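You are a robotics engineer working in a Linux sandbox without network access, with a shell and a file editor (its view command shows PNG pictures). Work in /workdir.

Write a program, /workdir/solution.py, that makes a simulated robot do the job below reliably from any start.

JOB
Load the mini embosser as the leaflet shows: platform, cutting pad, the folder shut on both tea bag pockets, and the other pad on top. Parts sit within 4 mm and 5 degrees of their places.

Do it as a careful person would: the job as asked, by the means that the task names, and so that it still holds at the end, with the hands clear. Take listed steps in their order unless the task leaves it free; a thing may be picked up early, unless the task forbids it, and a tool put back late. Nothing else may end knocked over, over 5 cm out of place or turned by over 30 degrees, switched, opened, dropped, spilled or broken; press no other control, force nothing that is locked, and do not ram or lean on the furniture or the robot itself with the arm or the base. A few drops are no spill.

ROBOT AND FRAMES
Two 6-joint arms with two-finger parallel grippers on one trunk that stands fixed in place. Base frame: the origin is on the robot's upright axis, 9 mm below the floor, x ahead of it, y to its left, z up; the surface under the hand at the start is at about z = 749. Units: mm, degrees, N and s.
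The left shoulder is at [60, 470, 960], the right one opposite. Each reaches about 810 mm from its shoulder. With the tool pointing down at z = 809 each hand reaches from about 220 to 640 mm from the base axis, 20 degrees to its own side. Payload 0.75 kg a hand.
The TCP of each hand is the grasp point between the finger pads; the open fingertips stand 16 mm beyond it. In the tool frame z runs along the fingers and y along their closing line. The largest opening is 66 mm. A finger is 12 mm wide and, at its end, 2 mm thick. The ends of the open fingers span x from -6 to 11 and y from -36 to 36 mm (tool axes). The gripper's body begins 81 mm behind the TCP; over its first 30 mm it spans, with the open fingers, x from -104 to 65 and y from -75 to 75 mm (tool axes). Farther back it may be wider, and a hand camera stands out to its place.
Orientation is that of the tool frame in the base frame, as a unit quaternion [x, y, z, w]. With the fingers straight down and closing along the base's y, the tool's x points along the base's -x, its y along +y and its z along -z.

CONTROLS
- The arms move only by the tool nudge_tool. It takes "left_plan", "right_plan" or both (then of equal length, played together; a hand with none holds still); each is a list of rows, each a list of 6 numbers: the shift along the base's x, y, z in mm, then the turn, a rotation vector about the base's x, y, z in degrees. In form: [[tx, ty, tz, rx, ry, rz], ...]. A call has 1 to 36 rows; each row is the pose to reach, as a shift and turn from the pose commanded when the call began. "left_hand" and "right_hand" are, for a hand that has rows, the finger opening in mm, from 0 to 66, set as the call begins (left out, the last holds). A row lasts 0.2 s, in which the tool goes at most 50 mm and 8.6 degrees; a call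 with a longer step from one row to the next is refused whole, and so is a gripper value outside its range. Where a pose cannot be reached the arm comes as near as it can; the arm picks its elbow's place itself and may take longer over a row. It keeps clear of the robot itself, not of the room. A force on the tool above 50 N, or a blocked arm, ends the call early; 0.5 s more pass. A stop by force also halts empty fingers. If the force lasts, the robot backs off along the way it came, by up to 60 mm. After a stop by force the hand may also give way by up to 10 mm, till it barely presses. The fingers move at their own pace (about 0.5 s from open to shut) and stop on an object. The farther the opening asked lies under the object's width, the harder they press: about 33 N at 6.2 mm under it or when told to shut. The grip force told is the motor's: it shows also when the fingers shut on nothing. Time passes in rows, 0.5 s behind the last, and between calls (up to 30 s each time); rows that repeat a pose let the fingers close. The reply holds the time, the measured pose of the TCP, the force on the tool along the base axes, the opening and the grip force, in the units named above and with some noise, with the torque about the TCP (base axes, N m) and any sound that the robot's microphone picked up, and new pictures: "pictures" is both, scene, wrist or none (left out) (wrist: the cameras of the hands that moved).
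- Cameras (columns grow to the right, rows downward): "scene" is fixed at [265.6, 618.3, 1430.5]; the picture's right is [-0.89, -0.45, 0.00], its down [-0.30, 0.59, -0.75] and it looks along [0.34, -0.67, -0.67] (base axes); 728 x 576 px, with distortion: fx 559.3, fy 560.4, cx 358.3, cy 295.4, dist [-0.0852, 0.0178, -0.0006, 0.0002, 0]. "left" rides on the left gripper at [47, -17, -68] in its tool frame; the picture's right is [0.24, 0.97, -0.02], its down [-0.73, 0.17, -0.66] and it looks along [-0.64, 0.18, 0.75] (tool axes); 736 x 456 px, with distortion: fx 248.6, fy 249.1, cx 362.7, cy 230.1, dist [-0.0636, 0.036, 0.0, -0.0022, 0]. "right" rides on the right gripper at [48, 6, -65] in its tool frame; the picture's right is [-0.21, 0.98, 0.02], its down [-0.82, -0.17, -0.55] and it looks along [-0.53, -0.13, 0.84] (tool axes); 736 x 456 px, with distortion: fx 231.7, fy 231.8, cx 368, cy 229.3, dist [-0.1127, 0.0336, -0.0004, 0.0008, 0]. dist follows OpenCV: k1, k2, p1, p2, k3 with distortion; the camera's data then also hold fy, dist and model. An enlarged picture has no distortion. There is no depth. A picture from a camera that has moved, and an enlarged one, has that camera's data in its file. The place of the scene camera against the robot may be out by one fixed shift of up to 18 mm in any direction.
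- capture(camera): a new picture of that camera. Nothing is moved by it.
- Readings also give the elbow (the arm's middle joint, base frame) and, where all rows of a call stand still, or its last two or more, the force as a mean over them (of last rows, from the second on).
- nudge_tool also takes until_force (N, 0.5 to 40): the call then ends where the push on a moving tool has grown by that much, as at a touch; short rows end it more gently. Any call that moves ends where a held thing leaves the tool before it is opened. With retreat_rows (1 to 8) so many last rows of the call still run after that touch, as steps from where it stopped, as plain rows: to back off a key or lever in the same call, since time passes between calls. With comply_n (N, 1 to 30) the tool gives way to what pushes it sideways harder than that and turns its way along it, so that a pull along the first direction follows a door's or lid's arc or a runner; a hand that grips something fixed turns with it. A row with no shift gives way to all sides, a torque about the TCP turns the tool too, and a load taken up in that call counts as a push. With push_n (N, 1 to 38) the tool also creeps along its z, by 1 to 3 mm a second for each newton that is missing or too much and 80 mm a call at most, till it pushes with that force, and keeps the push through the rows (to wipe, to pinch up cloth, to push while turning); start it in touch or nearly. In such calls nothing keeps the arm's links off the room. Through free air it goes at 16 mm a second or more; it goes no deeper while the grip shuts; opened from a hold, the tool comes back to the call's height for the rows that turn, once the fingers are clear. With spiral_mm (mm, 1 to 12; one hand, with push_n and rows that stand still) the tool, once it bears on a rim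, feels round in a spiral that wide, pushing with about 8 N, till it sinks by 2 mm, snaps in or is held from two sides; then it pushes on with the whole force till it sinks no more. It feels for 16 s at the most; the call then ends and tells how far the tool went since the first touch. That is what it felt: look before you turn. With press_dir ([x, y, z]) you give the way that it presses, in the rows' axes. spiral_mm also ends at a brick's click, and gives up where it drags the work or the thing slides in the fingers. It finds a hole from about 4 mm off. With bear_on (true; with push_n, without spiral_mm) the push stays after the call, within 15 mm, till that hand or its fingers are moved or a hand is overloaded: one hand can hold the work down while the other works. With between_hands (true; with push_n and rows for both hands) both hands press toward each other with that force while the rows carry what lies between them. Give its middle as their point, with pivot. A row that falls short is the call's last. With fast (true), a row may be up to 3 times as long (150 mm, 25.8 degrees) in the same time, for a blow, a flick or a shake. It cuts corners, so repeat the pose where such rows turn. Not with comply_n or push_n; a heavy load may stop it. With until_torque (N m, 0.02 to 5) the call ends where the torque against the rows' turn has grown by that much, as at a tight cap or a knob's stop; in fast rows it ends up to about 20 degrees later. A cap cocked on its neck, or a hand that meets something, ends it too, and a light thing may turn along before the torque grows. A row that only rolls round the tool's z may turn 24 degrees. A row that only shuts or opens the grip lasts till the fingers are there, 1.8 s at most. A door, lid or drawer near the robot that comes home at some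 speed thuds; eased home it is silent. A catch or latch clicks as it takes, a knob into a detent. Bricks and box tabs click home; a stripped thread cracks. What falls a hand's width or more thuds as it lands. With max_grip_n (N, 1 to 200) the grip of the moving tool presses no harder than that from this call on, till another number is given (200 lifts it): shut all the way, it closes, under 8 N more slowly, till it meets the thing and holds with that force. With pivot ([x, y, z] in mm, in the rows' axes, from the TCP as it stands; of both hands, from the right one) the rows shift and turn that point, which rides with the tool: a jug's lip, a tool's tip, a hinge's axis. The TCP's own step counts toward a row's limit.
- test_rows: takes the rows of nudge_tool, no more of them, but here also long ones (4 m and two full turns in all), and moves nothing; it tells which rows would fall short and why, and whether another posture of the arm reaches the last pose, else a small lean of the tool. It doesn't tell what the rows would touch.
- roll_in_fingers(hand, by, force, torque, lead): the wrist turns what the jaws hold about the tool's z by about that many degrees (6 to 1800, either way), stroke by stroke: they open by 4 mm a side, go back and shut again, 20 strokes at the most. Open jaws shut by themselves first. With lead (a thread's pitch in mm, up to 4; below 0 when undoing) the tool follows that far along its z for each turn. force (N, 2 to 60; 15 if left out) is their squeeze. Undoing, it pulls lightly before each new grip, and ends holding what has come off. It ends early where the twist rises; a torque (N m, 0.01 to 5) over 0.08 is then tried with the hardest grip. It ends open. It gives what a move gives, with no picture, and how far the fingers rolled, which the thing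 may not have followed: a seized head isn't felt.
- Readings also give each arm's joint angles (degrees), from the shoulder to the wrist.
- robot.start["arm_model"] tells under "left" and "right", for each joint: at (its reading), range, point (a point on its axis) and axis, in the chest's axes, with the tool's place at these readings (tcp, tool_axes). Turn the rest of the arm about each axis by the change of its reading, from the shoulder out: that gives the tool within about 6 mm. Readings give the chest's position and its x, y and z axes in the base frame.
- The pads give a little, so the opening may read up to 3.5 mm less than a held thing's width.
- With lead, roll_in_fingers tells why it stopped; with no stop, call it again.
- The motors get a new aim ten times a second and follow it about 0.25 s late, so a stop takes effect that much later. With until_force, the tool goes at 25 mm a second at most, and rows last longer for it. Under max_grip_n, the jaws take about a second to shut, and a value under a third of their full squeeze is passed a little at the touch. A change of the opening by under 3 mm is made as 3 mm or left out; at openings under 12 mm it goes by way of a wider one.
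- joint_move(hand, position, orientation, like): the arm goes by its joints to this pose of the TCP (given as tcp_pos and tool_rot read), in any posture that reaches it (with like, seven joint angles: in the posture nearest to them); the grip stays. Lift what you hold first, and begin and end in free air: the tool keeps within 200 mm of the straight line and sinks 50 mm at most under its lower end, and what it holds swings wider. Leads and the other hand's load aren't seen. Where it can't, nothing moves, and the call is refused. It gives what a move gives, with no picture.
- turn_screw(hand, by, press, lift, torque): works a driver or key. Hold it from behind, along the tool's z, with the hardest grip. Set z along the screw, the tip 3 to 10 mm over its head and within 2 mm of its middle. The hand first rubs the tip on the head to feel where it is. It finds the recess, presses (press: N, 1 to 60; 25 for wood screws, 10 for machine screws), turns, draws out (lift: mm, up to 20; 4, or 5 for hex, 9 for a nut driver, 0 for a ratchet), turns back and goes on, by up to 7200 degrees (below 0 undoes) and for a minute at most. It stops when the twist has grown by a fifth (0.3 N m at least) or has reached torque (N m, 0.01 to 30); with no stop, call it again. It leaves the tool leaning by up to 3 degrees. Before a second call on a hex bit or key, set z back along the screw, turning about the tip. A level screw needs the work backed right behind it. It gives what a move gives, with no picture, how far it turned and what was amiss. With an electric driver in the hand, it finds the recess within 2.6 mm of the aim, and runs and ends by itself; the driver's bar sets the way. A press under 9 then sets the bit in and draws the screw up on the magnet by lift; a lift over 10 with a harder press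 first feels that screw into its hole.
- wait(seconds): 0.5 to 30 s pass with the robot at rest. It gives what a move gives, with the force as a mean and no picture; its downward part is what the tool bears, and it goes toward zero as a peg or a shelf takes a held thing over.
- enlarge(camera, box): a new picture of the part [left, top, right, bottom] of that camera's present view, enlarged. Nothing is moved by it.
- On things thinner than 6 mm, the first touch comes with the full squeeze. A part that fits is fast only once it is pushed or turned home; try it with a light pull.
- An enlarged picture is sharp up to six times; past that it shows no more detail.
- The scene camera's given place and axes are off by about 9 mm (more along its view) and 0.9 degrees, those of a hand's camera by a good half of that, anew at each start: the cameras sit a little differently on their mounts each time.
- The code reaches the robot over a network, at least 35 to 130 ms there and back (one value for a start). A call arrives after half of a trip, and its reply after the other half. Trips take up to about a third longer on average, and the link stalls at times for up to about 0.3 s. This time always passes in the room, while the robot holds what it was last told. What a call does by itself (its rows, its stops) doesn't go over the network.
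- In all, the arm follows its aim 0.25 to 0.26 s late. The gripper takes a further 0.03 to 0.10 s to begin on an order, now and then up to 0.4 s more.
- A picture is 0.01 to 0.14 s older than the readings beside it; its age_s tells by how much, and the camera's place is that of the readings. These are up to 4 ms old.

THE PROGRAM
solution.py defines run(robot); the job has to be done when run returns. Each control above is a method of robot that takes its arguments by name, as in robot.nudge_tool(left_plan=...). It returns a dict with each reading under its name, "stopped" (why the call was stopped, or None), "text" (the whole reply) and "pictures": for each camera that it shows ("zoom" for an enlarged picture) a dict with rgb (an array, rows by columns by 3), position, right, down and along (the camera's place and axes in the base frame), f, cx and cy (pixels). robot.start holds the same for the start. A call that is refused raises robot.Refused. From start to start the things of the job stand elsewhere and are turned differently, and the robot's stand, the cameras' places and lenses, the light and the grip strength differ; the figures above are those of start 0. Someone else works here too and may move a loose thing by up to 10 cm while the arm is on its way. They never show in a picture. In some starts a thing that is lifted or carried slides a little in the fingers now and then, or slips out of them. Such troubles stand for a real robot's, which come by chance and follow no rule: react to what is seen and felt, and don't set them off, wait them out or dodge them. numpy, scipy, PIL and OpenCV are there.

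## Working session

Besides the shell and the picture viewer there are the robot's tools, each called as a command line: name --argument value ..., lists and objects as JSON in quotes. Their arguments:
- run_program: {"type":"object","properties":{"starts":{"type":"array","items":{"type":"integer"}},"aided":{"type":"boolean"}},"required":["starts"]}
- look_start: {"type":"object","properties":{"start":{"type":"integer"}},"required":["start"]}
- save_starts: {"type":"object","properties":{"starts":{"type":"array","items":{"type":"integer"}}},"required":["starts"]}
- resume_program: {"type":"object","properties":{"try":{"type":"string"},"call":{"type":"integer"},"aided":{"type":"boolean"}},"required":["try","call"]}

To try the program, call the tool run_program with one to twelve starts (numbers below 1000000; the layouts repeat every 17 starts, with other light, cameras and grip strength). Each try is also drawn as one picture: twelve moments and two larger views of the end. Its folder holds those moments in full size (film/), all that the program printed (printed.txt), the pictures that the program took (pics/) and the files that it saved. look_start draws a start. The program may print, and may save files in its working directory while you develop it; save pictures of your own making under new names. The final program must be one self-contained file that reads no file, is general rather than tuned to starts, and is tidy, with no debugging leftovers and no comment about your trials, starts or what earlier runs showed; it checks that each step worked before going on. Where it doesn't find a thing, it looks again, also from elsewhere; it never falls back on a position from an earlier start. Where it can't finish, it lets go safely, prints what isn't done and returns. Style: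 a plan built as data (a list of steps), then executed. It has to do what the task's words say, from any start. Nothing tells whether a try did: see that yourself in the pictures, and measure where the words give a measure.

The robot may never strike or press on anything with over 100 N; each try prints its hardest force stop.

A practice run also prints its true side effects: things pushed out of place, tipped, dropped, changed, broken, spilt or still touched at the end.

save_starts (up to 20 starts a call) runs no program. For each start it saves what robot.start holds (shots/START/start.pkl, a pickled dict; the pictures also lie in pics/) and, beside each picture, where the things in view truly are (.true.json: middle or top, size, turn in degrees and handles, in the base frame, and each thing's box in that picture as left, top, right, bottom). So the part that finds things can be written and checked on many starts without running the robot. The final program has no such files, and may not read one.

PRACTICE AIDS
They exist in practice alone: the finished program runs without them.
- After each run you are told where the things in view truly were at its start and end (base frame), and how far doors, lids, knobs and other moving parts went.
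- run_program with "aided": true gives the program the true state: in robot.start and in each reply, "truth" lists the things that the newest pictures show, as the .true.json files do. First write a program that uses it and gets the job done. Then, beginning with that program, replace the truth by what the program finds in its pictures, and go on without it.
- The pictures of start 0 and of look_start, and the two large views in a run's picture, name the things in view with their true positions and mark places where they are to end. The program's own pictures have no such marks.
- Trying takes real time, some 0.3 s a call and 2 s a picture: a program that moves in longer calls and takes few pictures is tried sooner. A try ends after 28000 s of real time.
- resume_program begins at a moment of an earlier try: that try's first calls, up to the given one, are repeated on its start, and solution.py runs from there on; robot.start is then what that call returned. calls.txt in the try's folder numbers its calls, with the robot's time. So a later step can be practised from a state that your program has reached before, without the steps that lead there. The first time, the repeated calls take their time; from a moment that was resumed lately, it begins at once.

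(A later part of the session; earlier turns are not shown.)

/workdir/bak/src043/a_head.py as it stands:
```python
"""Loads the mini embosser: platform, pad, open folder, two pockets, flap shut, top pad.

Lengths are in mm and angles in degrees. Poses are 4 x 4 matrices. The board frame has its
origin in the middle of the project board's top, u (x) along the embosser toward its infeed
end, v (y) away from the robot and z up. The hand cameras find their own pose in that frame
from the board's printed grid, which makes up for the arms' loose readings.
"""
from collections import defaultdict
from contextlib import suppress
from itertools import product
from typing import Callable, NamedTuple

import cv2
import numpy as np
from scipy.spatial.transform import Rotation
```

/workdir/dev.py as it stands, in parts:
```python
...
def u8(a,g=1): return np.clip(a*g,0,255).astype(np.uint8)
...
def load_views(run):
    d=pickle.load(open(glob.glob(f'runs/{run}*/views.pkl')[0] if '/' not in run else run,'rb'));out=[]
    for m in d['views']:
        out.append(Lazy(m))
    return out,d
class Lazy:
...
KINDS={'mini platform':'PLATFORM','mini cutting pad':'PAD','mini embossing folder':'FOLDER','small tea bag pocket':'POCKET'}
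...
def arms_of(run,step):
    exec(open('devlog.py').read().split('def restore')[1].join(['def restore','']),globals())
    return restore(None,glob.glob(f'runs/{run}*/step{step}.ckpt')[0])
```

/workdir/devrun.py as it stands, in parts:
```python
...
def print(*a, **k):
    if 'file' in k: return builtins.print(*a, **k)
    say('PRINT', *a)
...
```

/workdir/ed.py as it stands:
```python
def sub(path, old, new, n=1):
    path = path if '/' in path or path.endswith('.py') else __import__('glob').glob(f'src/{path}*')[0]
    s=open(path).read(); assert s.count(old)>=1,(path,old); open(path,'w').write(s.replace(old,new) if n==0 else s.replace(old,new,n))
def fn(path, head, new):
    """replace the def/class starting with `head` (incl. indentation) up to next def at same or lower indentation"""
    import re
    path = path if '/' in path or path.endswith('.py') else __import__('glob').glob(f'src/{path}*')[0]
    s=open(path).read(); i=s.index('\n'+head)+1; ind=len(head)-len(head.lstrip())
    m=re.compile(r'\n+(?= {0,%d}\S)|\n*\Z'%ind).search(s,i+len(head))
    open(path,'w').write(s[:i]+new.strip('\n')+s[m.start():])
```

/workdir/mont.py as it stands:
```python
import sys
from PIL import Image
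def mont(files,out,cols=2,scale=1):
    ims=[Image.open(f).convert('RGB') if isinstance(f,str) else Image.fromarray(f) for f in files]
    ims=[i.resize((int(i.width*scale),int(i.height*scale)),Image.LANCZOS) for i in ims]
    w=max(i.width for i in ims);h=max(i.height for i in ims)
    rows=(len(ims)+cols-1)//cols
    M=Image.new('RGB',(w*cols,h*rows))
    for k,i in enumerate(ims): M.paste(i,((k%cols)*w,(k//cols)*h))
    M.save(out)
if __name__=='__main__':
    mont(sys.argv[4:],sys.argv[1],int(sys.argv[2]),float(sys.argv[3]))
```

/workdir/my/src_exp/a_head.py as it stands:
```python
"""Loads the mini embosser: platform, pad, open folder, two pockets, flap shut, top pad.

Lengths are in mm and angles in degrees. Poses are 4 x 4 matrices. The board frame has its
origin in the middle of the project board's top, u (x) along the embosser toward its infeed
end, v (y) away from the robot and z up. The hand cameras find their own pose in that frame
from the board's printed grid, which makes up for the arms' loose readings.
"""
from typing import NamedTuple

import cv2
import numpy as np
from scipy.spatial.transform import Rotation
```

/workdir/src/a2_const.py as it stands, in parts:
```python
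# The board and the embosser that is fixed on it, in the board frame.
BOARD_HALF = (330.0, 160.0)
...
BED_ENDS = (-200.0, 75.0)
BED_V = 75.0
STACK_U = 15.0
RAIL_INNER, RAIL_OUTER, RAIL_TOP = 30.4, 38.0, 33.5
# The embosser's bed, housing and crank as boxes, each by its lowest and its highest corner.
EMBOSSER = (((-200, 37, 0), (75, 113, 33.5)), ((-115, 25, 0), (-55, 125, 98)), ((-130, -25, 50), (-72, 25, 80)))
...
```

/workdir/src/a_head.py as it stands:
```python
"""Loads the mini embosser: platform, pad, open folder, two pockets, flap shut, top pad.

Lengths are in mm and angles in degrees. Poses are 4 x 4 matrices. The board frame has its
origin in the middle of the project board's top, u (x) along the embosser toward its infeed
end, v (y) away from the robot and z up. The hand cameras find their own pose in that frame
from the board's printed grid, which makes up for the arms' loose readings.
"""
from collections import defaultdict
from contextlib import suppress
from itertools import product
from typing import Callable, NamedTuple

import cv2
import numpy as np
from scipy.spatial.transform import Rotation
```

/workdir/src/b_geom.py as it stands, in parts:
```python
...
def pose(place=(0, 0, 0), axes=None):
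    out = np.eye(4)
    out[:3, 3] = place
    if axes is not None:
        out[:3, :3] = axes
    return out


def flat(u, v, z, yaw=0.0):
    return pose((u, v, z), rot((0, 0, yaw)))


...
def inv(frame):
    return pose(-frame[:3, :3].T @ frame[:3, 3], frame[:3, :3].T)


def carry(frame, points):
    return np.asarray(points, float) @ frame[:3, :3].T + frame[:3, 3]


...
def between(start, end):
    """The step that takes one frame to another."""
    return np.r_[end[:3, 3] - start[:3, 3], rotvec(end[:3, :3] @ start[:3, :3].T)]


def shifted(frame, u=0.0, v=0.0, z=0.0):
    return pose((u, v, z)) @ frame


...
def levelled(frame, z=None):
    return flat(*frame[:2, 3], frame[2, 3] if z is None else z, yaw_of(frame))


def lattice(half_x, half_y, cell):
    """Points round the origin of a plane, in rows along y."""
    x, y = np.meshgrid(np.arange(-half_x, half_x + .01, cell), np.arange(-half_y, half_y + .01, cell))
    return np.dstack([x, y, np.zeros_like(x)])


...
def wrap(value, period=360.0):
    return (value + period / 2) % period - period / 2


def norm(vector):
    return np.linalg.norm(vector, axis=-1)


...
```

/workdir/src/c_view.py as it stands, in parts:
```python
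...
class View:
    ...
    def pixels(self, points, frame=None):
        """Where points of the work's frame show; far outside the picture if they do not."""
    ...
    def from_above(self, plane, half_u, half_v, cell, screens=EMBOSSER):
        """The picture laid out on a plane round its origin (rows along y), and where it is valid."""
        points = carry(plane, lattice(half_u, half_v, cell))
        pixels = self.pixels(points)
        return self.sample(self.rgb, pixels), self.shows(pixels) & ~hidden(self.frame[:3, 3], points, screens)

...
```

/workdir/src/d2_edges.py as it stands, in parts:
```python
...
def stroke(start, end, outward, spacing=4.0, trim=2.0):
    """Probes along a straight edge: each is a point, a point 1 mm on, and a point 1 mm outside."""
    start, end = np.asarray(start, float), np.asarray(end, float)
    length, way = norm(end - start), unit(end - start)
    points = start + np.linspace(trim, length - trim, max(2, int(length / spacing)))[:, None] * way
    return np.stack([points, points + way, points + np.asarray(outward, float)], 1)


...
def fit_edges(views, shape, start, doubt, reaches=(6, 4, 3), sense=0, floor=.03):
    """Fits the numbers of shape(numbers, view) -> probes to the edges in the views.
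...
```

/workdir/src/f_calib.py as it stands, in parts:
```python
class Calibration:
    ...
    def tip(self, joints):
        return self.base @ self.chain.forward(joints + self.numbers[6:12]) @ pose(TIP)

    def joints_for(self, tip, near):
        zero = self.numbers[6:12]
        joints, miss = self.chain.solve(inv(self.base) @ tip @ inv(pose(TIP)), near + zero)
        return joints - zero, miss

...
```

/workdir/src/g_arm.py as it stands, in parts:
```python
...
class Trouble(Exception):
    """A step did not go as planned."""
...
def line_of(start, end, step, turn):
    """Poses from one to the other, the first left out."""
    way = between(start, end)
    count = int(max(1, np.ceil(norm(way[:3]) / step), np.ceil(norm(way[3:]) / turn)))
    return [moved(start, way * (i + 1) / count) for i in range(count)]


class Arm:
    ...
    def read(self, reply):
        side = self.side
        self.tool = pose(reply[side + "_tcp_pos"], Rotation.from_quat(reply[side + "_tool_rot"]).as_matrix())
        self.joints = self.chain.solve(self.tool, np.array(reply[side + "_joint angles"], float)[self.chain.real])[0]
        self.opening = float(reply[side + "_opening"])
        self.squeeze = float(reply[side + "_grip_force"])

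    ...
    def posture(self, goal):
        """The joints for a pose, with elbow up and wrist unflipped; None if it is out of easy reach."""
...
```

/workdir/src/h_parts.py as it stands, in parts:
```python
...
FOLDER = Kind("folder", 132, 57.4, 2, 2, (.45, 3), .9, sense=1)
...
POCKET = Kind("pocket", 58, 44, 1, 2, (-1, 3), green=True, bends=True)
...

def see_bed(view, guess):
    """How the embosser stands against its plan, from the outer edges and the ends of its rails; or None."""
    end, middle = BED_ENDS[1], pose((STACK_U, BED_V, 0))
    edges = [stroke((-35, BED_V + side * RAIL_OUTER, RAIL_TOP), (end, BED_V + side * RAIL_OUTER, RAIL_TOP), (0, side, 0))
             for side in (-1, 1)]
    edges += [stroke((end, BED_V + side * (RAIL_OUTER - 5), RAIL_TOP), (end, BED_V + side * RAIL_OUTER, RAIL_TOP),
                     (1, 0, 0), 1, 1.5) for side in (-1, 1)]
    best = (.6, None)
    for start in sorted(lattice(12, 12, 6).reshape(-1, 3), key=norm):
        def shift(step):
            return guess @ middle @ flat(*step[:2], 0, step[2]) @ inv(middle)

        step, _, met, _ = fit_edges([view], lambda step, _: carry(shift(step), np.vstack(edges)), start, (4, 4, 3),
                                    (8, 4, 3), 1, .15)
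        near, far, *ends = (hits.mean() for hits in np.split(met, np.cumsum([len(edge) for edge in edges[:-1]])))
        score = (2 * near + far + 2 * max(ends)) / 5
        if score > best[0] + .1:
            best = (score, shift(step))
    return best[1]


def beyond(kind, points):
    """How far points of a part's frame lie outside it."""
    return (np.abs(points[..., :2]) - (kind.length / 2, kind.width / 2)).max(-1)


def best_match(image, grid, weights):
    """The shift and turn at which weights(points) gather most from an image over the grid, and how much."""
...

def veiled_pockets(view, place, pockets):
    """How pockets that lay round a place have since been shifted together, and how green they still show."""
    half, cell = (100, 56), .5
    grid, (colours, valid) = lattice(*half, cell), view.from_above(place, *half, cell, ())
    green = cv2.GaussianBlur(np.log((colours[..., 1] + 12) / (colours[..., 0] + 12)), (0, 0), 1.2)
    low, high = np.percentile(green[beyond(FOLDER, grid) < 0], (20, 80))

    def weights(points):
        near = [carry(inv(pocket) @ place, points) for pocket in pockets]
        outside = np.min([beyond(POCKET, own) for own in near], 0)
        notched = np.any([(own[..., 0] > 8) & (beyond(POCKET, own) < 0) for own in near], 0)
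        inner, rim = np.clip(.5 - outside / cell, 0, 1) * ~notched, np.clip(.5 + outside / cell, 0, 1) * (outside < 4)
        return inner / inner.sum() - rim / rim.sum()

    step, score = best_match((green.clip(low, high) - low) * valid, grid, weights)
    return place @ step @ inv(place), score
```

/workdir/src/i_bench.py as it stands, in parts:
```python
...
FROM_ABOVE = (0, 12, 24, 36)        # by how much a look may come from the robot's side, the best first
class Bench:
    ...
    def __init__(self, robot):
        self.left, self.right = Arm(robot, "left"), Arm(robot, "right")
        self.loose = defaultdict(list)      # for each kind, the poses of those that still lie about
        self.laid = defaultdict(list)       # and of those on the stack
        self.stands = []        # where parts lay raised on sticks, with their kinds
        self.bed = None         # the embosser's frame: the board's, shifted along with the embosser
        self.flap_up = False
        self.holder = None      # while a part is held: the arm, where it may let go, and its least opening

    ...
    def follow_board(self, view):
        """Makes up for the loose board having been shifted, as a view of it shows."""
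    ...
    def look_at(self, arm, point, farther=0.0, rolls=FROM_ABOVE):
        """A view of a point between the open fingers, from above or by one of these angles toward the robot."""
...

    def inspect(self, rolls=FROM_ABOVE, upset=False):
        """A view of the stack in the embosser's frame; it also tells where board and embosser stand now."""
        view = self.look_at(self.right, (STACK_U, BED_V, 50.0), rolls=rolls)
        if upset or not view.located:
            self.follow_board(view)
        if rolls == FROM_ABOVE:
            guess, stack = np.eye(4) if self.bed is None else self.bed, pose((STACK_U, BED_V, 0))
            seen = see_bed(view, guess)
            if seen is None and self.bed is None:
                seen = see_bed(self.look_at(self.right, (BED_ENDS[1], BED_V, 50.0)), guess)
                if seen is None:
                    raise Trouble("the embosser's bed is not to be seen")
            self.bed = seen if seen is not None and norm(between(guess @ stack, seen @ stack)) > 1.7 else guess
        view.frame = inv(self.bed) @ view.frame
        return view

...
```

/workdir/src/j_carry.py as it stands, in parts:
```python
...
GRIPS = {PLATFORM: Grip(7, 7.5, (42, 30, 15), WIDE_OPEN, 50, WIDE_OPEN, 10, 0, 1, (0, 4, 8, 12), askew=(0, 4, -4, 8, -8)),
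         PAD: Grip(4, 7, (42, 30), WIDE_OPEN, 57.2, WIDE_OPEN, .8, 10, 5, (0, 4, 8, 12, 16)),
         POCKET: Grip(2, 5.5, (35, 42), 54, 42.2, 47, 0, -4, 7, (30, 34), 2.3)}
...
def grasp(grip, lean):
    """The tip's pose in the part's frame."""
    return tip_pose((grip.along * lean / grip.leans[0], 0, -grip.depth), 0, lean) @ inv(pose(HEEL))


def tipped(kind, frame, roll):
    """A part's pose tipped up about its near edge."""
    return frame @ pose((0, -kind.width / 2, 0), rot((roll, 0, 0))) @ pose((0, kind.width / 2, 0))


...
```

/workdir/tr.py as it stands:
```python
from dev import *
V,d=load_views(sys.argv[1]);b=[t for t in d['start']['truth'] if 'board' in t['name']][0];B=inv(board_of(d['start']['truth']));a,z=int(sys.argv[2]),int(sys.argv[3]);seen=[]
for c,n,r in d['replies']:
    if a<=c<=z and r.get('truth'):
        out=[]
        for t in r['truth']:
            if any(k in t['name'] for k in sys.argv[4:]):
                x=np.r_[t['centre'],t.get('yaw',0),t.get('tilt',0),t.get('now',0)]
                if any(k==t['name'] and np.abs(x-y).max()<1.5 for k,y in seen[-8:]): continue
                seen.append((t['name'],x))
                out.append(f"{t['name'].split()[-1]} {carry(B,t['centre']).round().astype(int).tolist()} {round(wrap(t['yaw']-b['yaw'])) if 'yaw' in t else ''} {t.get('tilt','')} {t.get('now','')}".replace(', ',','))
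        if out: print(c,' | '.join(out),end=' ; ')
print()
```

```bash
cd /workdir && cat src/c_view.py src/d2_edges.py
```

```text
# ---------------------------------------------------------------- pictures

class View:
    """One picture with its lens; `frame` is the camera's pose in the frame of the work."""

    def __init__(self, picture):
        self.rgb = np.asarray(picture["rgb"])[..., :3].astype(np.float32)
        self.rows, self.cols = self.rgb.shape[:2]
        self.focal = np.array([picture["f"], picture.get("fy") or picture["f"]], float)
        self.centre = np.array([picture["cx"], picture["cy"]], float)
        dist = picture.get("dist")
        self.dist = np.zeros(5) if dist is None else np.array(dist, float)
        axes = np.array([picture["right"], picture["down"], picture["along"]], float).T
        self.told = pose(picture["position"], Rotation.from_matrix(axes).as_matrix())
        self.frame = self.told
        self.clear = np.ones((self.rows, self.cols), bool)
        self.log = np.log(self.rgb + 12)
        self.plain = cv2.morphologyEx(self.log, cv2.MORPH_OPEN, np.ones((5, 5), np.uint8))     # without the grid
        corners = np.array([[0, 0], [self.cols, 0], [0, self.rows], [self.cols, self.rows]])
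        self.widest = (self.rays(corners)[:, :2] ** 2).sum(1).max() * 1.2

    def distort(self, x, y):
        k1, k2, p1, p2, k3 = self.dist
        r2 = x * x + y * y
        gain = 1 + r2 * (k1 + r2 * (k2 + r2 * k3))
        return (x * gain + 2 * p1 * x * y + p2 * (r2 + 2 * x * x),
                y * gain + p1 * (r2 + 2 * y * y) + 2 * p2 * x * y)

    def rays(self, pixels):
        """Directions of pixels in the camera's frame, with z = 1."""
        k1, k2, _, _, k3 = self.dist
        goal = (np.asarray(pixels, float) - self.centre) / self.focal
        radii = np.linspace(0, 3, 600)
        seen = np.maximum.accumulate(radii * (1 + k1 * radii ** 2 + k2 * radii ** 4 + k3 * radii ** 6))
        aim = goal
        for _ in range(3):
            plain = unit(aim) * np.interp(norm(aim), seen, radii)[:, None]
            aim = aim + goal - np.stack(self.distort(*plain.T), 1)
        return np.c_[plain, np.ones(len(plain))]

    def pixels(self, points, frame=None):
        """Where points of the work's frame show; far outside the picture if they do not."""
        local = carry(inv(self.frame if frame is None else frame), points)
        depth = np.maximum(local[..., 2], 1e-3)
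        x, y = local[..., 0] / depth, local[..., 1] / depth
        out = np.stack(self.distort(x, y), -1) * self.focal + self.centre
        out[x * x + y * y > self.widest] = -1e4
        return out

    def shows(self, pixels, margin=2):
        col, row = pixels[..., 0], pixels[..., 1]
        inside = (col > margin) & (col < self.cols - 1 - margin) & (row > margin) & (row < self.rows - 1 - margin)
        return inside & self.clear[np.where(inside, row + .5, 0).astype(int), np.where(inside, col + .5, 0).astype(int)]

    def sample(self, image, pixels):
        return cv2.remap(image, pixels.astype(np.float32), None, cv2.INTER_LINEAR, borderMode=cv2.BORDER_REPLICATE)

    def on_plane(self, pixels, z=0.0):
        rays = self.rays(pixels) @ self.frame[:3, :3].T
        return self.frame[:3, 3] + rays * ((z - self.frame[2, 3]) / np.minimum(rays[:, 2], -1e-3))[:, None]

    def from_above(self, plane, half_u, half_v, cell, screens=EMBOSSER):
        """The picture laid out on a plane round its origin (rows along y), and where it is valid."""
        points = carry(plane, lattice(half_u, half_v, cell))
        pixels = self.pixels(points)
        return self.sample(self.rgb, pixels), self.shows(pixels) & ~hidden(self.frame[:3, 3], points, screens)

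    def ground(self):
        """The log colour of the bare board."""
        colours, valid = self.from_above(np.eye(4), *GRID_HALF, 3.7)
        colours = np.log(colours[valid] + 12) if valid.any() else self.log[self.clear]
        order = np.argsort(colours.mean(1))
        return np.median(colours[order[len(order) // 4:len(order) // 2 + 1]], 0)

# ---------------------------------------------------------------- edges of known shapes

def stroke(start, end, outward, spacing=4.0, trim=2.0):
    """Probes along a straight edge: each is a point, a point 1 mm on, and a point 1 mm outside."""
    start, end = np.asarray(start, float), np.asarray(end, float)
    length, way = norm(end - start), unit(end - start)
    points = start + np.linspace(trim, length - trim, max(2, int(length / spacing)))[:, None] * way
    return np.stack([points, points + way, points + np.asarray(outward, float)], 1)


def edge_profiles(view, probes, reach):
    """Colour slopes across the probes, outward; also their pixels, normals and which are in sight."""
    at, on, out = np.moveaxis(view.pixels(probes), 1, 0)
    way = unit(on - at)
    normal = way[:, ::-1] * (-1, 1)
    normal *= np.where(((out - at) * normal).sum(1) < 0, -1, 1)[:, None]
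    line = at[:, None] + np.arange(-reach - 1, reach + 1.01, .5)[:, None] * normal[:, None]
    seen = view.shows(line).all(1)
    colour = np.mean([view.sample(view.plain, line + slide * way[:, None]) for slide in (-3, -1.5, 0, 1.5, 3)], 0)
    return colour[:, 4:] - colour[:, :-4], at, normal, seen


def find_edges(view, probes, reach, sense=0, floor=.03):
    """The edge within `reach` pixels of each probe: its pixel, its normal, whether found, whether in sight.

    A sense of 1 asks for a brighter inside, -1 for a darker one, 0 for any change of colour.
    """
    slopes, at, normal, seen = edge_profiles(view, probes, reach)
    power = -sense * slopes.mean(2) if sense else norm(slopes) / np.sqrt(3)
    steps = np.linspace(-reach, reach, power.shape[1])
    crest = np.zeros_like(power, bool)
    crest[:, 1:-1] = (power[:, 1:-1] >= power[:, 2:]) & (power[:, 1:-1] > power[:, :-2]) & (power[:, 1:-1] > floor)
    best = (crest * np.sqrt(np.abs(power)) * np.exp(-(steps / reach) ** 2)).argmax(1).clip(1, len(steps) - 2)
    before, peak, after = (power[np.arange(len(best)), best + i] for i in (-1, 0, 1))
    offset = steps[best] + .25 * np.clip((after - before) / np.maximum(2 * peak - before - after, 1e-6), -1, 1)
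    return at + offset[:, None] * normal, normal, seen & crest.any(1), seen


def fit_edges(views, shape, start, doubt, reaches=(6, 4, 3), sense=0, floor=.03):
    """Fits the numbers of shape(numbers, view) -> probes to the edges in the views.

    Gives the numbers, their standard errors and, for each probe, how often it was met and was in sight.
    """
    start, doubt = np.asarray(start, float), np.asarray(doubt, float)
    numbers, nudges = start.copy(), np.eye(len(start)) * .01
    for reach in reaches:
        slopes, misses, found, seen = [], [], [], []
        for view in views:
            probes = shape(numbers, view)
            pixels, normal, hit, visible = find_edges(view, probes, reach, sense, floor)
            here = view.pixels(probes[:, 0])
            slopes.append(np.array([((view.pixels(shape(numbers + nudge, view)[:, 0]) - here) * normal).sum(1) / .01
                                    for nudge in nudges]).T * hit[:, None])
            misses.append(((pixels - here) * normal).sum(1))
            found.append(hit)
            seen.append(visible)
        slope, miss, hit = np.vstack(slopes), np.concatenate(misses), np.concatenate(found)
        step = np.zeros(len(start))
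        for width in np.geomspace(reach, .8, 8):
            weight = hit / (1 + ((miss - slope @ step) / width) ** 2) ** 2
            information = slope.T @ (slope * weight[:, None]) + np.diag(doubt ** -2.0)
            step = np.linalg.solve(information, slope.T @ (weight * miss) - (numbers - start) / doubt ** 2)
        numbers = numbers + step
    met = (hit & (np.abs(miss - slope @ step) < 1.3)).reshape(len(views), -1)
    return numbers, np.sqrt(np.diag(np.linalg.inv(information))), met.sum(0), np.sum(seen, 0)
```

```bash
cd /workdir
cat > t_cover.py <<'E'
from dev import *
ims=[]
for run,c in (('044_start20',63),('044_start21',185),('044_start13',20),('044_start14',124)):
    V,d=load_views(run);v=min(V,key=lambda l:abs(l.call-c))()
    print(run,v.call,v.frame[:3,3].round())
    im=u8(255*(v.rgb/255)**.7)
    p=v.pixels(np.array([[-85.,75,80]]))[0]
    s=v.focal[0]/300
    x0,y0=int(p[0]-150*s),int(p[1]-90*s)
    M=np.array([[2/s,0,-x0*2/s],[0,2/s,-y0*2/s]])
    ims.append(cv2.warpAffine(im,M,(600,440),flags=cv2.INTER_CUBIC))
mont(ims,'my/a.png',2,1.0)
E
python3 t_cover.py
```

```text
044_start20 63 [ 39.  75. 217.]
044_start21 185 [ 40.  76. 222.]
044_start13 20 [ 46.  78. 242.]
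044_start14 124 [ 61.  12. 222.]
```

View /workdir/my/a.png

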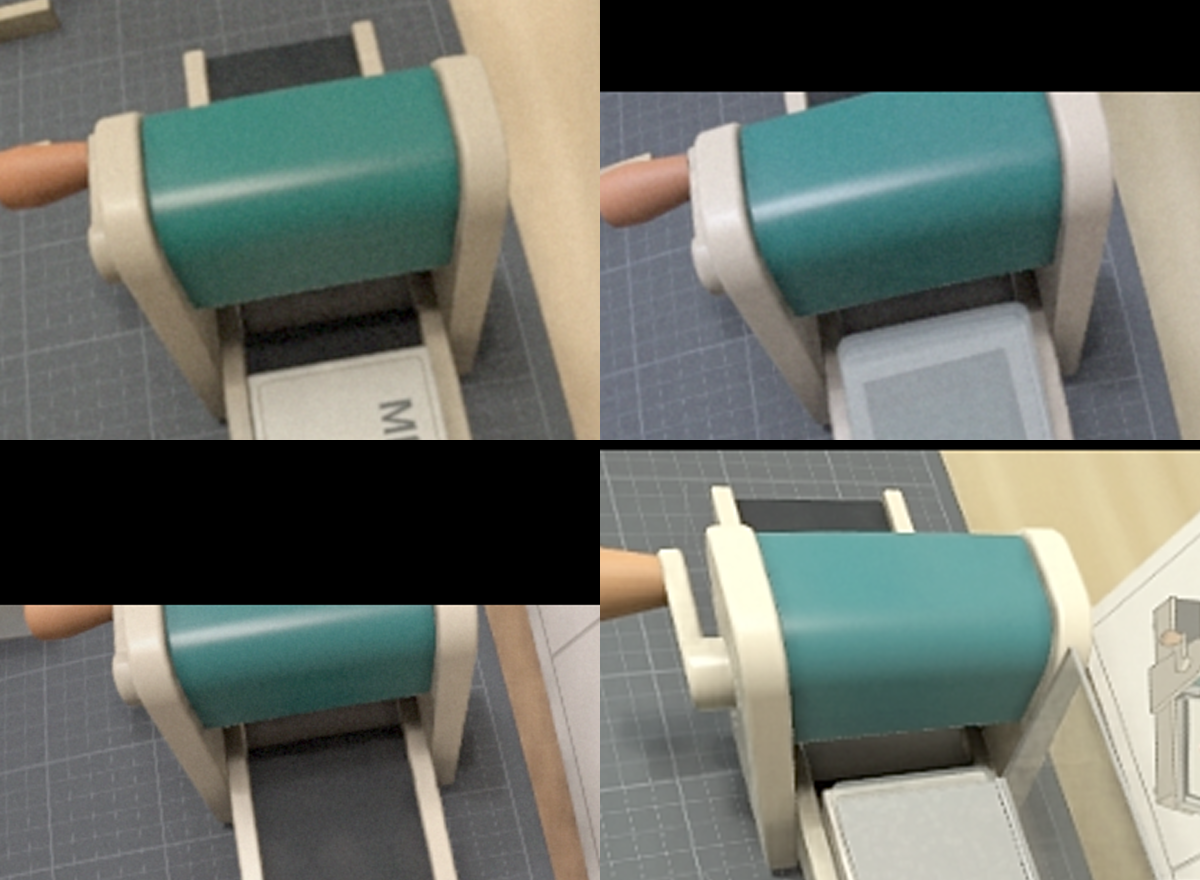

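```bash
cd /workdir && cat > t_cover.py <<'E'
from dev import *
import os
def emb(v,d):
    b=[t for t in d['start']['truth'] if 'board' in t['name']][0]
    e=None
    for c,n,r in d['replies']:
        if c>v.call: break
        for t in r.get('truth') or []:
            if 'embosser' in t['name'] and 'yaw' in t: e=t
            if 'board' in t['name']: b=t
    B=inv(flat(*b['centre'],b['yaw']))
    return levelled(B@flat(*e['centre'],e['yaw']),0)@pose((62.5,-75,0))
if not os.path.exists('my/bedviews.pkl'):
    out=[]
    for run in sorted(glob.glob('runs/04[34]_*')):
        V,d=load_views(run[5:])
        sel=[l for l in V if l.side=='right' and l.m['frame'][2,3]>190 and abs(l.m['frame'][0,3]-45)<45 and -40<l.m['frame'][1,3]<110 and l.m['tip'][2,3]<175 and l.call>15]
        for l in sel[::max(1,len(sel)//5)]:
            out.append((run[5:],l.m,emb(l,d)))
    pickle.dump(out,open('my/bedviews.pkl','wb'))
S=[(r,Lazy(m)(),e) for r,m,e in pickle.load(open('my/bedviews.pkl','rb'))]
if __name__=='__main__':
  print(len(S))
  rows=[]
  for r,v,e in S:
    if norm(e[:2,3])>2: continue
    P=flat(-58,75,65);c,ok=v.from_above(P,14,55,.25,())
    g=cv2.GaussianBlur(np.log((c[...,1]+12)/(c[...,0]+12)),(0,0),1.5)
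    prof=g[140:300].mean(0); i=np.argmin(np.gradient(prof)); u=-72+i*.25
    pv=g[:,i-14:i-6].mean(1); a,b=np.argmax(np.gradient(pv)[:200]),240+np.argmin(np.gradient(pv)[240:])
    rows.append((*v.frame[:3,3],u,20+a*.25,20+b*.25,prof[i-10],prof[min(i+10,len(prof)-1)]))
  R=np.array(rows);print(R[::4].round(2))
E
python3 t_cover.py
```

```text
102
[[ 57.2   58.14 209.64 -59.5   38.   111.5    0.24  -0.06]
 [ 53.81  55.39 211.05 -61.    38.   111.5    0.34  -0.04]
 [ 53.6   56.33 212.24 -60.5   37.75 106.25   0.37  -0.03]
 [ 45.09  96.26 223.96 -60.    38.   112.75   0.2   -0.03]
 [ 38.02  91.56 226.94 -60.25  37.75 108.     0.37  -0.03]
 [ 83.05  30.95 219.64 -58.75  38.25 111.     0.22  -0.07]
 [ 54.45  55.68 210.56 -60.5   37.5  109.5    0.39  -0.04]
 [ 48.32  25.86 204.08 -60.5   37.5  112.25   0.35   0.02]
 [ 47.44 102.82 215.53 -60.5   38.   112.5    0.55  -0.04]
 [ 44.14 101.7  213.65 -61.5   37.   106.5    0.5    0.01]
 [ 83.1   24.25 220.55 -58.25  37.   111.5    0.34   0.01]
 [ 44.43  97.68 213.25 -60.5   38.   112.75   0.52  -0.1 ]
 [ 46.53  94.24 204.57 -60.75  37.75 106.75   0.5   -0.07]
 [ 51.    13.97 209.44 -61.    38.   112.25   0.31  -0.02]
 [ 54.21  75.04 214.93 -60.75  38.   112.5    0.52  -0.03]
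 [ 55.92  78.47 217.43 -61.    38.   112.     0.43  -0.02]
 [ 41.58  75.81 237.89 -61.25  37.25 110.5    0.36  -0.1 ]
 [ 58.15  74.97 230.44 -60.    38.25 113.     0.24  -0.03]
 [ 57.14  74.12 227.18 -61.    37.   113.     0.42  -0.  ]
 [ 60.49  75.76 200.31 -60.    37.75 108.75   0.33  -0.08]
 [ 51.9   77.24 215.87 -60.5   37.75 112.5    0.43  -0.05]
 [ 37.43  73.78 213.91 -61.5   37.75 107.     0.5   -0.05]
 [ 39.5   74.89 223.01 -60.    38.   112.25   0.32  -0.01]
 [ 39.61  76.25 222.01 -61.25  37.25 112.25   0.51   0.  ]]
```

```bash
cd /workdir && cat ed.py && python3 - <<'E'
from ed import *
fn('h_','def see_bed(','''def beyond(kind, points):
    """How far points of a part's frame lie outside it."""
    return (np.abs(points[..., :2]) - (kind.length / 2, kind.width / 2)).max(-1)
''')
s=open('src/h_parts.py').read()
i=s.index('def beyond(');j=s.index('def beyond(',i+5)
s=s[:i]+s[j:]
open('src/h_parts.py','w').write(s)
fn('h_','def veiled_pockets(','''def greenness(view, plane, half, cell):
    colours, valid = view.from_above(plane, *half, cell, ())
    return cv2.GaussianBlur(np.log((colours[..., 1] + 12) / (colours[..., 0] + 12)), (0, 0), 1.2), valid


def against_rim(outside, cell, inner, rim):
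    """Weights that set a shape against its rim, from how far each point lies outside it and which points count."""
    inner, rim = np.clip(.5 - outside / cell, 0, 1) * inner, np.clip(.5 + outside / cell, 0, 1) * rim
    return inner / inner.sum() - rim / rim.sum()


def see_bed(view, guess):
    """How the embosser stands against its plan, from the lip of its green cover and from its rails; or None."""
    half, cell, lip, end = (45, 85), .5, pose(COVER_LIP), BED_ENDS[1]
    green, valid = greenness(view, guess @ lip, half, cell)

    def weights(points):
        outside, near = np.maximum(points[..., 0], np.abs(points[..., 1]) - RAIL_OUTER), points[..., 0] > -7
        return against_rim(outside, cell, near, near & (outside < 3))

    step, score = best_match((green - np.median(green)).clip(0, .25) * valid, lattice(*half, cell), weights)
    edges = [stroke((-35, BED_V + side * RAIL_OUTER, RAIL_TOP), (end, BED_V + side * RAIL_OUTER, RAIL_TOP), (0, side, 0))
             for side in (-1, 1)]
    edges += [stroke((end, BED_V + side * (RAIL_OUTER - 5), RAIL_TOP), (end, BED_V + side * RAIL_OUTER, RAIL_TOP),
                     (1, 0, 0), 1, 1.5) for side in (-1, 1)]

    def bed(shift):
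        return guess @ lip @ step @ flat(*shift[:2], 0, shift[2]) @ inv(lip)

    shift, _, met, _ = fit_edges([view], lambda shift, _: carry(bed(shift), np.vstack(edges)), np.zeros(3), (.7, 2, 1.5),
                                 (6, 4, 3), 1, .15)
    see_bed.dbg = score, met[:len(edges[0])].mean(), shift
    return bed(shift) if score > .1 and met[:len(edges[0])].mean() > .6 else None


def veiled_pockets(view, place, pockets):
    """How pockets that lay round a place have since been shifted together, and how green they still show."""
    half, cell = (100, 56), .5
    grid, (green, valid) = lattice(*half, cell), greenness(view, place, half, cell)
    low, high = np.percentile(green[beyond(FOLDER, grid) < 0], (20, 80))

    def weights(points):
        near = [carry(inv(pocket) @ place, points) for pocket in pockets]
        outside = np.min([beyond(POCKET, own) for own in near], 0)
        notched = np.any([(own[..., 0] > 8) & (beyond(POCKET, own) < 0) for own in near], 0)
        return against_rim(outside, cell, ~notched, outside < 4)

    step, score = best_match((green.clip(low, high) - low) * valid, grid, weights)
    return place @ step @ inv(place), score
''')
sub('a2','RAIL_INNER, RAIL_OUTER, RAIL_TOP = 30.4, 38.0, 33.5\n','RAIL_OUTER, RAIL_TOP = 38.0, 33.5\nCOVER_LIP = (-62.7, BED_V, 62.0)\n')
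E
grep -n "RAIL_INNER" src/*.py
cat > t_bed.py <<'E'
from t_cover import *
st=pose((STACK_U,BED_V,0));R=[]
t=time.time()
for r,v,e in S:
    b=see_bed(v,np.eye(4));sc,met,sh=see_bed.dbg
    d=None if b is None else between(e@st,b@st)[[0,1,5]]
    if d is not None: R.append((*d,sc,met,*sh))
    if d is None or norm(d[:2])>1.8: print(r,v.call,v.frame[:3,3].round(),between(st,e@st)[[0,1,5]].round(1),d,'%.2f %.2f'%(sc,met),sh)
R=np.array(R);print(R.mean(0),R.std(0),R.min(0),(time.time()-t)/len(S))
E
python3 t_bed.py
```

```text
def sub(path, old, new, n=1):
    path = path if '/' in path or path.endswith('.py') else __import__('glob').glob(f'src/{path}*')[0]
    s=open(path).read(); assert s.count(old)>=1,(path,old); open(path,'w').write(s.replace(old,new) if n==0 else s.replace(old,new,n))
def fn(path, head, new):
    """replace the def/class starting with `head` (incl. indentation) up to next def at same or lower indentation"""
    import re
    path = path if '/' in path or path.endswith('.py') else __import__('glob').glob(f'src/{path}*')[0]
    s=open(path).read(); i=s.index('\n'+head)+1; ind=len(head)-len(head.lstrip())
    m=re.compile(r'\n+(?= {0,%d}\S)|\n*\Z'%ind).search(s,i+len(head))
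    open(path,'w').write(s[:i]+new.strip('\n')+s[m.start():])
src/d_grid.py:158:    rails = np.vstack([stroke((first, BED_V + side * RAIL_INNER, RAIL_TOP), (last, BED_V + side * RAIL_INNER, RAIL_TOP),
src/d_grid.py:160:                      + [stroke((end, BED_V + side * RAIL_INNER, RAIL_TOP), (end, BED_V + side * RAIL_OUTER, RAIL_TOP),
043_start1 108 [ 28. -13. 217.] [-0.2 -0.2  0. ] None 0.12 0.00 [0. 0. 0.]
043_start1 121 [ 83.  31. 220.] [-0.2 -0.2  0. ] None 0.20 0.56 [ 0.   -0.34  0.39]
043_start10 145 [ 48.  76. 219.] [-2.7  8.7  2. ] None 0.21 0.56 [-0.21 -0.16 -0.31]
043_start10 201 [ 49.  51. 219.] [-2.7  8.7  2. ] None 0.21 0.59 [-0.31 -0.94  0.6 ]
043_start11 133 [ 87.  21. 230.] [ 0.5 -0.1  0. ] None 0.21 0.52 [ 0.   -1.01  0.74]
043_start11 194 [ 38.  92. 227.] [ 0.5 -0.1  0. ] None 0.21 0.44 [-0.01  2.95  1.36]
043_start12 108 [ 28. -13. 217.] [-0.2 -0.2  0. ] None 0.12 0.00 [0. 0. 0.]
043_start12 121 [ 83.  31. 220.] [-0.2 -0.2  0. ] None 0.20 0.56 [ 0.   -0.34  0.39]
043_start2 199 [ 47.  82. 210.] [1.2 0.  0. ] [-1.79  0.34 -0.16] 0.21 1.00 [-0.62  1.57  0.59]
043_start7 138 [ 88.  25. 219.] [-0.2 -0.1  0. ] None 0.21 0.59 [-0.   -1.52 -0.6 ]
043_start8 149 [ 83.  24. 221.] [0.1 0.2 0. ] None 0.21 0.59 [ 0.   -0.79  0.84]
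043_start8 220 [ 45. 100. 214.] [0.1 0.2 0. ] None 0.21 0.00 [-0.15  1.66  1.27]
043_start9 190 [ 47.  94. 205.] [-0.7 -0.2  0. ] None 0.21 0.30 [ 0.    2.63 -0.21]
044_start12 184 [ 86.  33. 217.] [-0.2 -0.2  0. ] None 0.20 0.59 [-0.   -1.25 -0.62]
044_start14 125 [ 58.  75. 228.] [-0.7 -0.2  0. ] [2.08 0.5  0.1 ] 0.20 1.00 [-0.61  1.67  0.85]
044_start15 111 [ 60.  76. 200.] [-0.2  0.1  0. ] None 0.22 0.00 [ 0.   -1.51  0.12]
044_start15 151 [ 61.  77. 200.] [-0.2  0.1  0. ] None 0.22 0.00 [-0.13 -1.05  0.15]
044_start15 186 [ 61.  77. 202.] [-0.2  0.1  0. ] None 0.22 0.59 [-0.36  0.61  0.66]
044_start16 100 [ 50.  75. 209.] [-21.8  23.8   5. ] None 0.21 0.37 [-0.52 -0.94  0.02]
044_start16 191 [ 23. -19. 210.] [-21.8  23.8   5. ] None 0.01 0.00 [0. 0. 0.]
044_start20 171 [ 86.  26. 220.] [-0.6  0.4  0. ] None 0.22 0.56 [ 0.   -0.65  0.75]
[-0.23  0.21 -0.06  0.21  0.99 -0.55  0.72  0.53] [0.75 0.34 0.16 0.01 0.03 0.27 1.17 0.42] [-1.79 -0.65 -0.38  0.19  0.74 -1.2  -1.56 -0.91] 0.24751168138840618
```

```bash
cd /workdir && python3 - <<'E'
from ed import *
sub('a2','RAIL_OUTER, RAIL_TOP = 38.0, 33.5\n','RAIL_INNER, RAIL_OUTER, RAIL_TOP = 30.4, 38.0, 33.5\n')
sub('a2','# The board and the embosser that is fixed on it, in the board frame.','# The board and the plan of the embosser on it, in the board frame.')
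sub('h_','''    see_bed.dbg = score, met[:len(edges[0])].mean(), shift
    return bed(shift) if score > .1 and met[:len(edges[0])].mean() > .6 else None
''','''    change = between(*(frame @ pose((STACK_U, BED_V, 0)) for frame in (guess, bed(shift))))[[0, 1, 5]] * (.7, 1, 1)
    if score < .15:
        return None
    return bed(shift) if norm(change) > (1.7 if met.mean() > .5 else 5) else guess
''')
sub('h_','''    """How the embosser stands against its plan, from the lip of its green cover and from its rails; or None."""''','''    """How the embosser stands against its plan, from the lip of its green cover and from its rails; or None.

    The guess stays unless the view plainly shows otherwise.
    """''')
sub('h_','    change = between(*(frame','    miss = between(*(frame');sub('h_','norm(change) > (1.7','norm(miss) > (1.7')
fn('i_','    def inspect(','''    def inspect(self, rolls=FROM_ABOVE, upset=False):
        """A view of the stack in the embosser's frame; it also tells where board and embosser stand now."""
        view = self.look_at(self.right, (STACK_U, BED_V, 50.0), rolls=rolls)
        if upset or not view.located:
            self.follow_board(view)
        if rolls == FROM_ABOVE:
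            seen = see_bed(view, self.bed)
            if seen is None:
                seen = see_bed(self.look_at(self.right, np.array(COVER_LIP), 30), self.bed)
            if seen is None:
                raise Trouble("the embosser is not to be seen")
            self.bed = seen
        view.frame = inv(self.bed) @ view.frame
        return view
''')
sub('i_',"self.bed = None         # the","self.bed = np.eye(4)    # the")
E
cat > t_bed.py <<'E'
from t_cover import *
st=pose((STACK_U,BED_V,0));R=[]
for r,v,e in S:
    b=see_bed(v,np.eye(4))
    d=None if b is None else between(e@st,b@st)[[0,1,5]]
    if d is None or norm(d[:2])>1.5 or norm(b[:2,3])>0: print(r,v.call,v.frame[:3,3].round(),between(st,e@st)[[0,1,5]].round(1),d)
E
python3 t_bed.py; sed -n 140,196p src/d_grid.py
```

```text
043_start1 108 [ 28. -13. 217.] [-0.2 -0.2  0. ] None
043_start10 102 [ 85.  36. 223.] [-1.   4.2  1. ] [-0.39 -0.16 -0.22]
043_start10 145 [ 48.  76. 219.] [-2.7  8.7  2. ] [-1.05  0.78  0.69]
043_start10 168 [ 50.  52. 216.] [-2.7  8.7  2. ] [-0.9   0.57  0.81]
043_start10 201 [ 49.  51. 219.] [-2.7  8.7  2. ] [-0.63  0.72  0.85]
043_start12 108 [ 28. -13. 217.] [-0.2 -0.2  0. ] None
044_start16 100 [ 50.  75. 209.] [-21.8  23.8   5. ] [0.53 0.41 0.27]
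044_start16 133 [ 49.  76. 208.] [-21.8  23.8   5. ] [-0.01  1.23  0.09]
044_start16 156 [ 49.  77. 208.] [-21.8  23.8   5. ] [0.31 0.79 0.34]
044_start16 191 [ 23. -19. 210.] [-21.8  23.8   5. ] None
044_start16 220 [ 52.  77. 206.] [-21.8  23.8   5. ] [0.35 1.04 0.27]
    """For each axis, how bold the lines of each of the five phases are."""
    places, keeps, blur, strength = grid_hits(lines, frame, focal, np.inf)
    votes = np.zeros((2, 5))
    for axis in range(2):
        count = places[:, axis] / GRID_CELL
        use = (keeps == axis) & (np.abs(wrap(count, 1)) < .07)
        if use.sum() > 10:
            phase = np.round(count[use]).astype(int) % 5
            bold = strength[use] * np.maximum(blur[use], .3)
            votes[axis] = np.bincount(phase, np.sign(bold - np.median(bold)), 5) / (np.bincount(phase, minlength=5) + 30)
    return votes


def landmark_votes(view, frame, shifts):
    """For each shift of the board, how well its outline and the embosser's rails match the picture."""
    (u, v), (first, last) = BOARD_HALF, BED_ENDS
    rim = np.vstack([stroke((-u, side * v, 0), (u, side * v, 0), (0, side, 0), 25) for side in (-1, 1)]
                    + [stroke((side * u, -v, 0), (side * u, v, 0), (side, 0, 0), 15) for side in (-1, 1)])
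    rails = np.vstack([stroke((first, BED_V + side * RAIL_INNER, RAIL_TOP), (last, BED_V + side * RAIL_INNER, RAIL_TOP),
                              (0, -side, 0), 12, 4) for side in (-1, 1)]
                      + [stroke((end, BED_V + side * RAIL_INNER, RAIL_TOP), (end, BED_V + side * RAIL_OUTER, RAIL_TOP),
                                (way, 0, 0), 1.2, 3) for side in (-1, 1) for end, way in ((first, -1), (last, 1))])
    votes = 0
    for probes, bright in ((rim, False), (rails, True)):
        inner, outer = (view.pixels(probes[:, 0] + side * (probes[:, 2] - probes[:, 0]) + shifts[:, None], frame)
                        for side in (-3.5, 3.5))
        change = view.sample(view.log, inner) - view.sample(view.log, outer)
        met = change.mean(2) > .5 if bright else norm(change) > .6
        votes = votes + ((2 * met - 1).clip(-.1 if bright else -1) * (view.shows(inner) & view.shows(outer))).sum(1)
    return votes


def find_camera(view, prior, doubt):
    """The camera's pose over the board, from a prior that is off by about doubt = (mm, degrees).

    Gives the pose and its information matrix, or None where the picture leaves it open.
    """
    lines, focal, frame = thin_lines(view), view.focal[0], prior
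    if len(lines[0]) < 60:
        return None
    if doubt[0] + 3 * doubt[1] > 2.5:
        frame = lock_on_grid(lines, prior, focal, doubt)
        if frame is None:
            return None
        span = int(min(3 * doubt[0] / GRID_CELL + 2, 22))
        steps = np.mgrid[-span:span + 1, -span:span + 1, 0:1].reshape(3, -1).T
        bold = bold_votes(lines, frame, focal)
        off = norm(frame[:2, 3] - steps[:, :2] * GRID_CELL - prior[:2, 3]) / (doubt[0] + 1)
        score = (landmark_votes(view, frame, steps * GRID_CELL) - off ** 2
                 + 12 * (bold[0, steps[:, 0] % 5] + bold[1, steps[:, 1] % 5]))
        second, best = np.argsort(score)[-2:]
        if score[best] < max(score[second] + 6, 10):
            return None
        frame = shifted(frame, *(-steps[best] * GRID_CELL))
    frame, information, support = grid_polish(lines, frame, focal, 1, (3, 1))
    return (frame, information) if support.min() > 40 else None
```

```bash
cd /workdir && cat > t_route.py <<'E'
from dev import *
V,d=load_views('044_start13');L,R=arms_of('044_start13',3)
rep={c:r for c,n,r in d['replies']}
R.read(rep[131]);print(R.joints.round(1),R.tip[:3,3].round(),R.chain.limits.T)
end=tipped(POCKET,flat(-17,76,49.7),30)
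for lean in (35,42):
  held=grasp(GRIPS[POCKET],lean)
  goal=shifted(end,25,-105,15)@held
  print(lean,R.posture(goal),R.posture(end@held))
  j=R.joints
  for via in line_of(R.tip,goal,15,6):
    j,m=R.model.joints_for(via,j);print(j.round(1),round(m,2))
E
python3 t_route.py; grep "took\|hand" runs/044_start13/dev.txt | sed -n 9,14p | sed 's/  */ /g'; python3 tr.py 044_start13 82 135 pad | cut -c1-600
```

```text
[ 42.6  38.7  85.9  30.3  47.7 115.9] [  16. -111.   24.] [[-175. -104.    2. -175. -105. -175.]
 [ 175.   70.  178.  175.  126.  175.]]
35 None [34.87 46.04 75.43 44.2  15.63 91.79]
[ 42.4  36.5  89.   30.6  41.4 114.5] 0.0
[ 42.2  34.5  92.   31.1  35.1 112.9] 0.0
[ 42.1  32.9  94.8  32.3  28.6 110.7] 0.0
[ 42.   31.6  97.3  34.5  22.1 107.6] 0.01
[ 41.8  30.7  99.6  38.9  15.6 102.3] 0.0
[ 41.7  30.2 101.6  49.4   9.2  91. ] 0.0
[ 41.6  30.1 103.2  84.1   4.2  55.5] 0.01
42 None [32.46 46.41 77.93 75.54 17.58 59.59]
[ 42.   36.3  89.7  32.2  40.8 112.6] 0.0
[ 41.5  34.2  93.2  35.2  33.9 108.2] 0.01
[ 41.   32.6  96.5  40.1  27.2 102. ] 0.0
[40.4 31.5 99.4 48.5 20.8 92.4] 0.0
[ 39.9  30.7 102.   63.8  15.3  76. ] 0.0
[ 39.3  30.5 104.1  90.3  12.   48.4] 0.01
[ 38.8  30.8 105.8 122.1  12.9  15.6] 0.0
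[72] hand [0. 0. 0.] droop 10.0 [221.3 -98.2 43.7] 1.1 t1 TRUE[ 221. -100. 39.] 1.0 t0 
[73] hand [0. 0. 0.] droop 10.0 [ 40.4 -28. 72. ] 0.2 t0 TRUE[ 40. -28. 68.] 0.0 t0 
[130] took pocket [ 19.3 -111.4 8.9] 12.3 t17 TRUE[ 17. -111. 17.] 12.0 t17 open 42.0 0.5 held [-2.9 0. -1.5]
[131] hand [0.3 0. 0. ] droop 1.5 [ 18.2 -110.3 26.6] 12.2 t18 TRUE[ 16. -111. 33.] 12.0 t16 
[149] took pocket [ 16.2 -110.4 7.7] 12.3 t15 TRUE[ 14. -111. 15.] 12.0 t16 open 42.0 0.4 held [-3.37 0. -2.26]
[150] hand [0.5 0. 0. ] droop 0.0 [ 16.2 -110. 25.7] 12.4 t17 TRUE[ 13. -110. 32.] 12.0 t16 
82 pad [221,-6,12] -10 0  | pad [14,76,45] 0 0  ; 109 pad [14,81,45] 0 0  ; 
```

```bash
cd /workdir && cat > t_stack.py <<'E'
from dev import *
import re
# t_stack.py glob : true offsets (u v yaw) of the stacked parts against the embosser at each finished step
def states(run):
    d=pickle.load(open(run+'/views.pkl','rb'));T={}
    marks={int(m[0]):m[1] for m in re.findall(r'\[(\d+)\] checkpoint step(\d)',open(run+'/dev.txt').read())}
    out={};e=None;cur={}
    for c,n,r in d['replies']:
        tr=r.get('truth') or []
        for t in tr:
            if 'embosser' in t['name'] and 'yaw' in t: e=t
        if c in marks:
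            E=inv(flat(*e['centre'],e['yaw']))
            out[marks[c]]=sorted([(carry(E,t['centre'])[2]+49,t['name'].split()[-1],*(carry(E,t['centre'])[:2]-(77.5,0)),wrap(t['yaw']-e['yaw'],180)) for t in tr if t['name'] in KINDS and carry(E,t['centre'])[2]>-20])
    return out
if __name__=='__main__':
  for run in sorted(glob.glob(f'runs/{sys.argv[1]}_*')):
    s=states(run)
    def g(k,n,i=0):
        x=[t for t in s.get(k,[]) if t[1]==n]
        return '%3.0f%3.0f%3.0f'%x[i][2:] if len(x)>i else '    -    '
    print(run[5:].ljust(12),'pad',' |'.join(g(k,'pad') for k in '2357'),' folder',' |'.join(g(k,'folder') for k in '3567'))
E
python3 t_stack.py '04[01234]'
```

```text
040_start5   pad     -     |    -     |    -     |  1  1  0  folder     -     |    -     | -0 -2 -1 |  1 -6 -1
041_start0   pad  -1  1  1 | -1  3  1 | -1  3  1 | -1  3  1  folder  -0  2  0 | -0  2  0 | -0  2  1 | -0  2  0
041_start1   pad   1 -2 -1 |    -     |    -     |    -      folder     -     |    -     |    -     |    -    
041_start2   pad  -1 -0  0 |    -     |    -     |    -      folder     -     |    -     |    -     |    -    
041_start3   pad  -0  1  0 |    -     |    -     |    -      folder     -     |    -     |    -     |    -    
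041_start4   pad  -1 -0  0 |    -     |    -     |    -      folder     -     |    -     |    -     |    -    
041_start6   pad  -0  0 -1 | -0  1  0 | -2  1  1 | -2  1  1  folder  -1 -0  0 | -2 -0  2 | -2 -0  2 | -2 -0  2Traceback (most recent call last):
  File "/workdir/t_stack.py", line 18, in <module>
    s=states(run)
  File "/workdir/t_stack.py", line 5, in states
    d=pickle.load(open(run+'/views.pkl','rb'));T={}
                  ~~~~^^^^^^^^^^^^^^^^^^^^^^^
FileNotFoundError: [Errno 2] No such file or directory: 'runs/042_start6/views.pkl'
```

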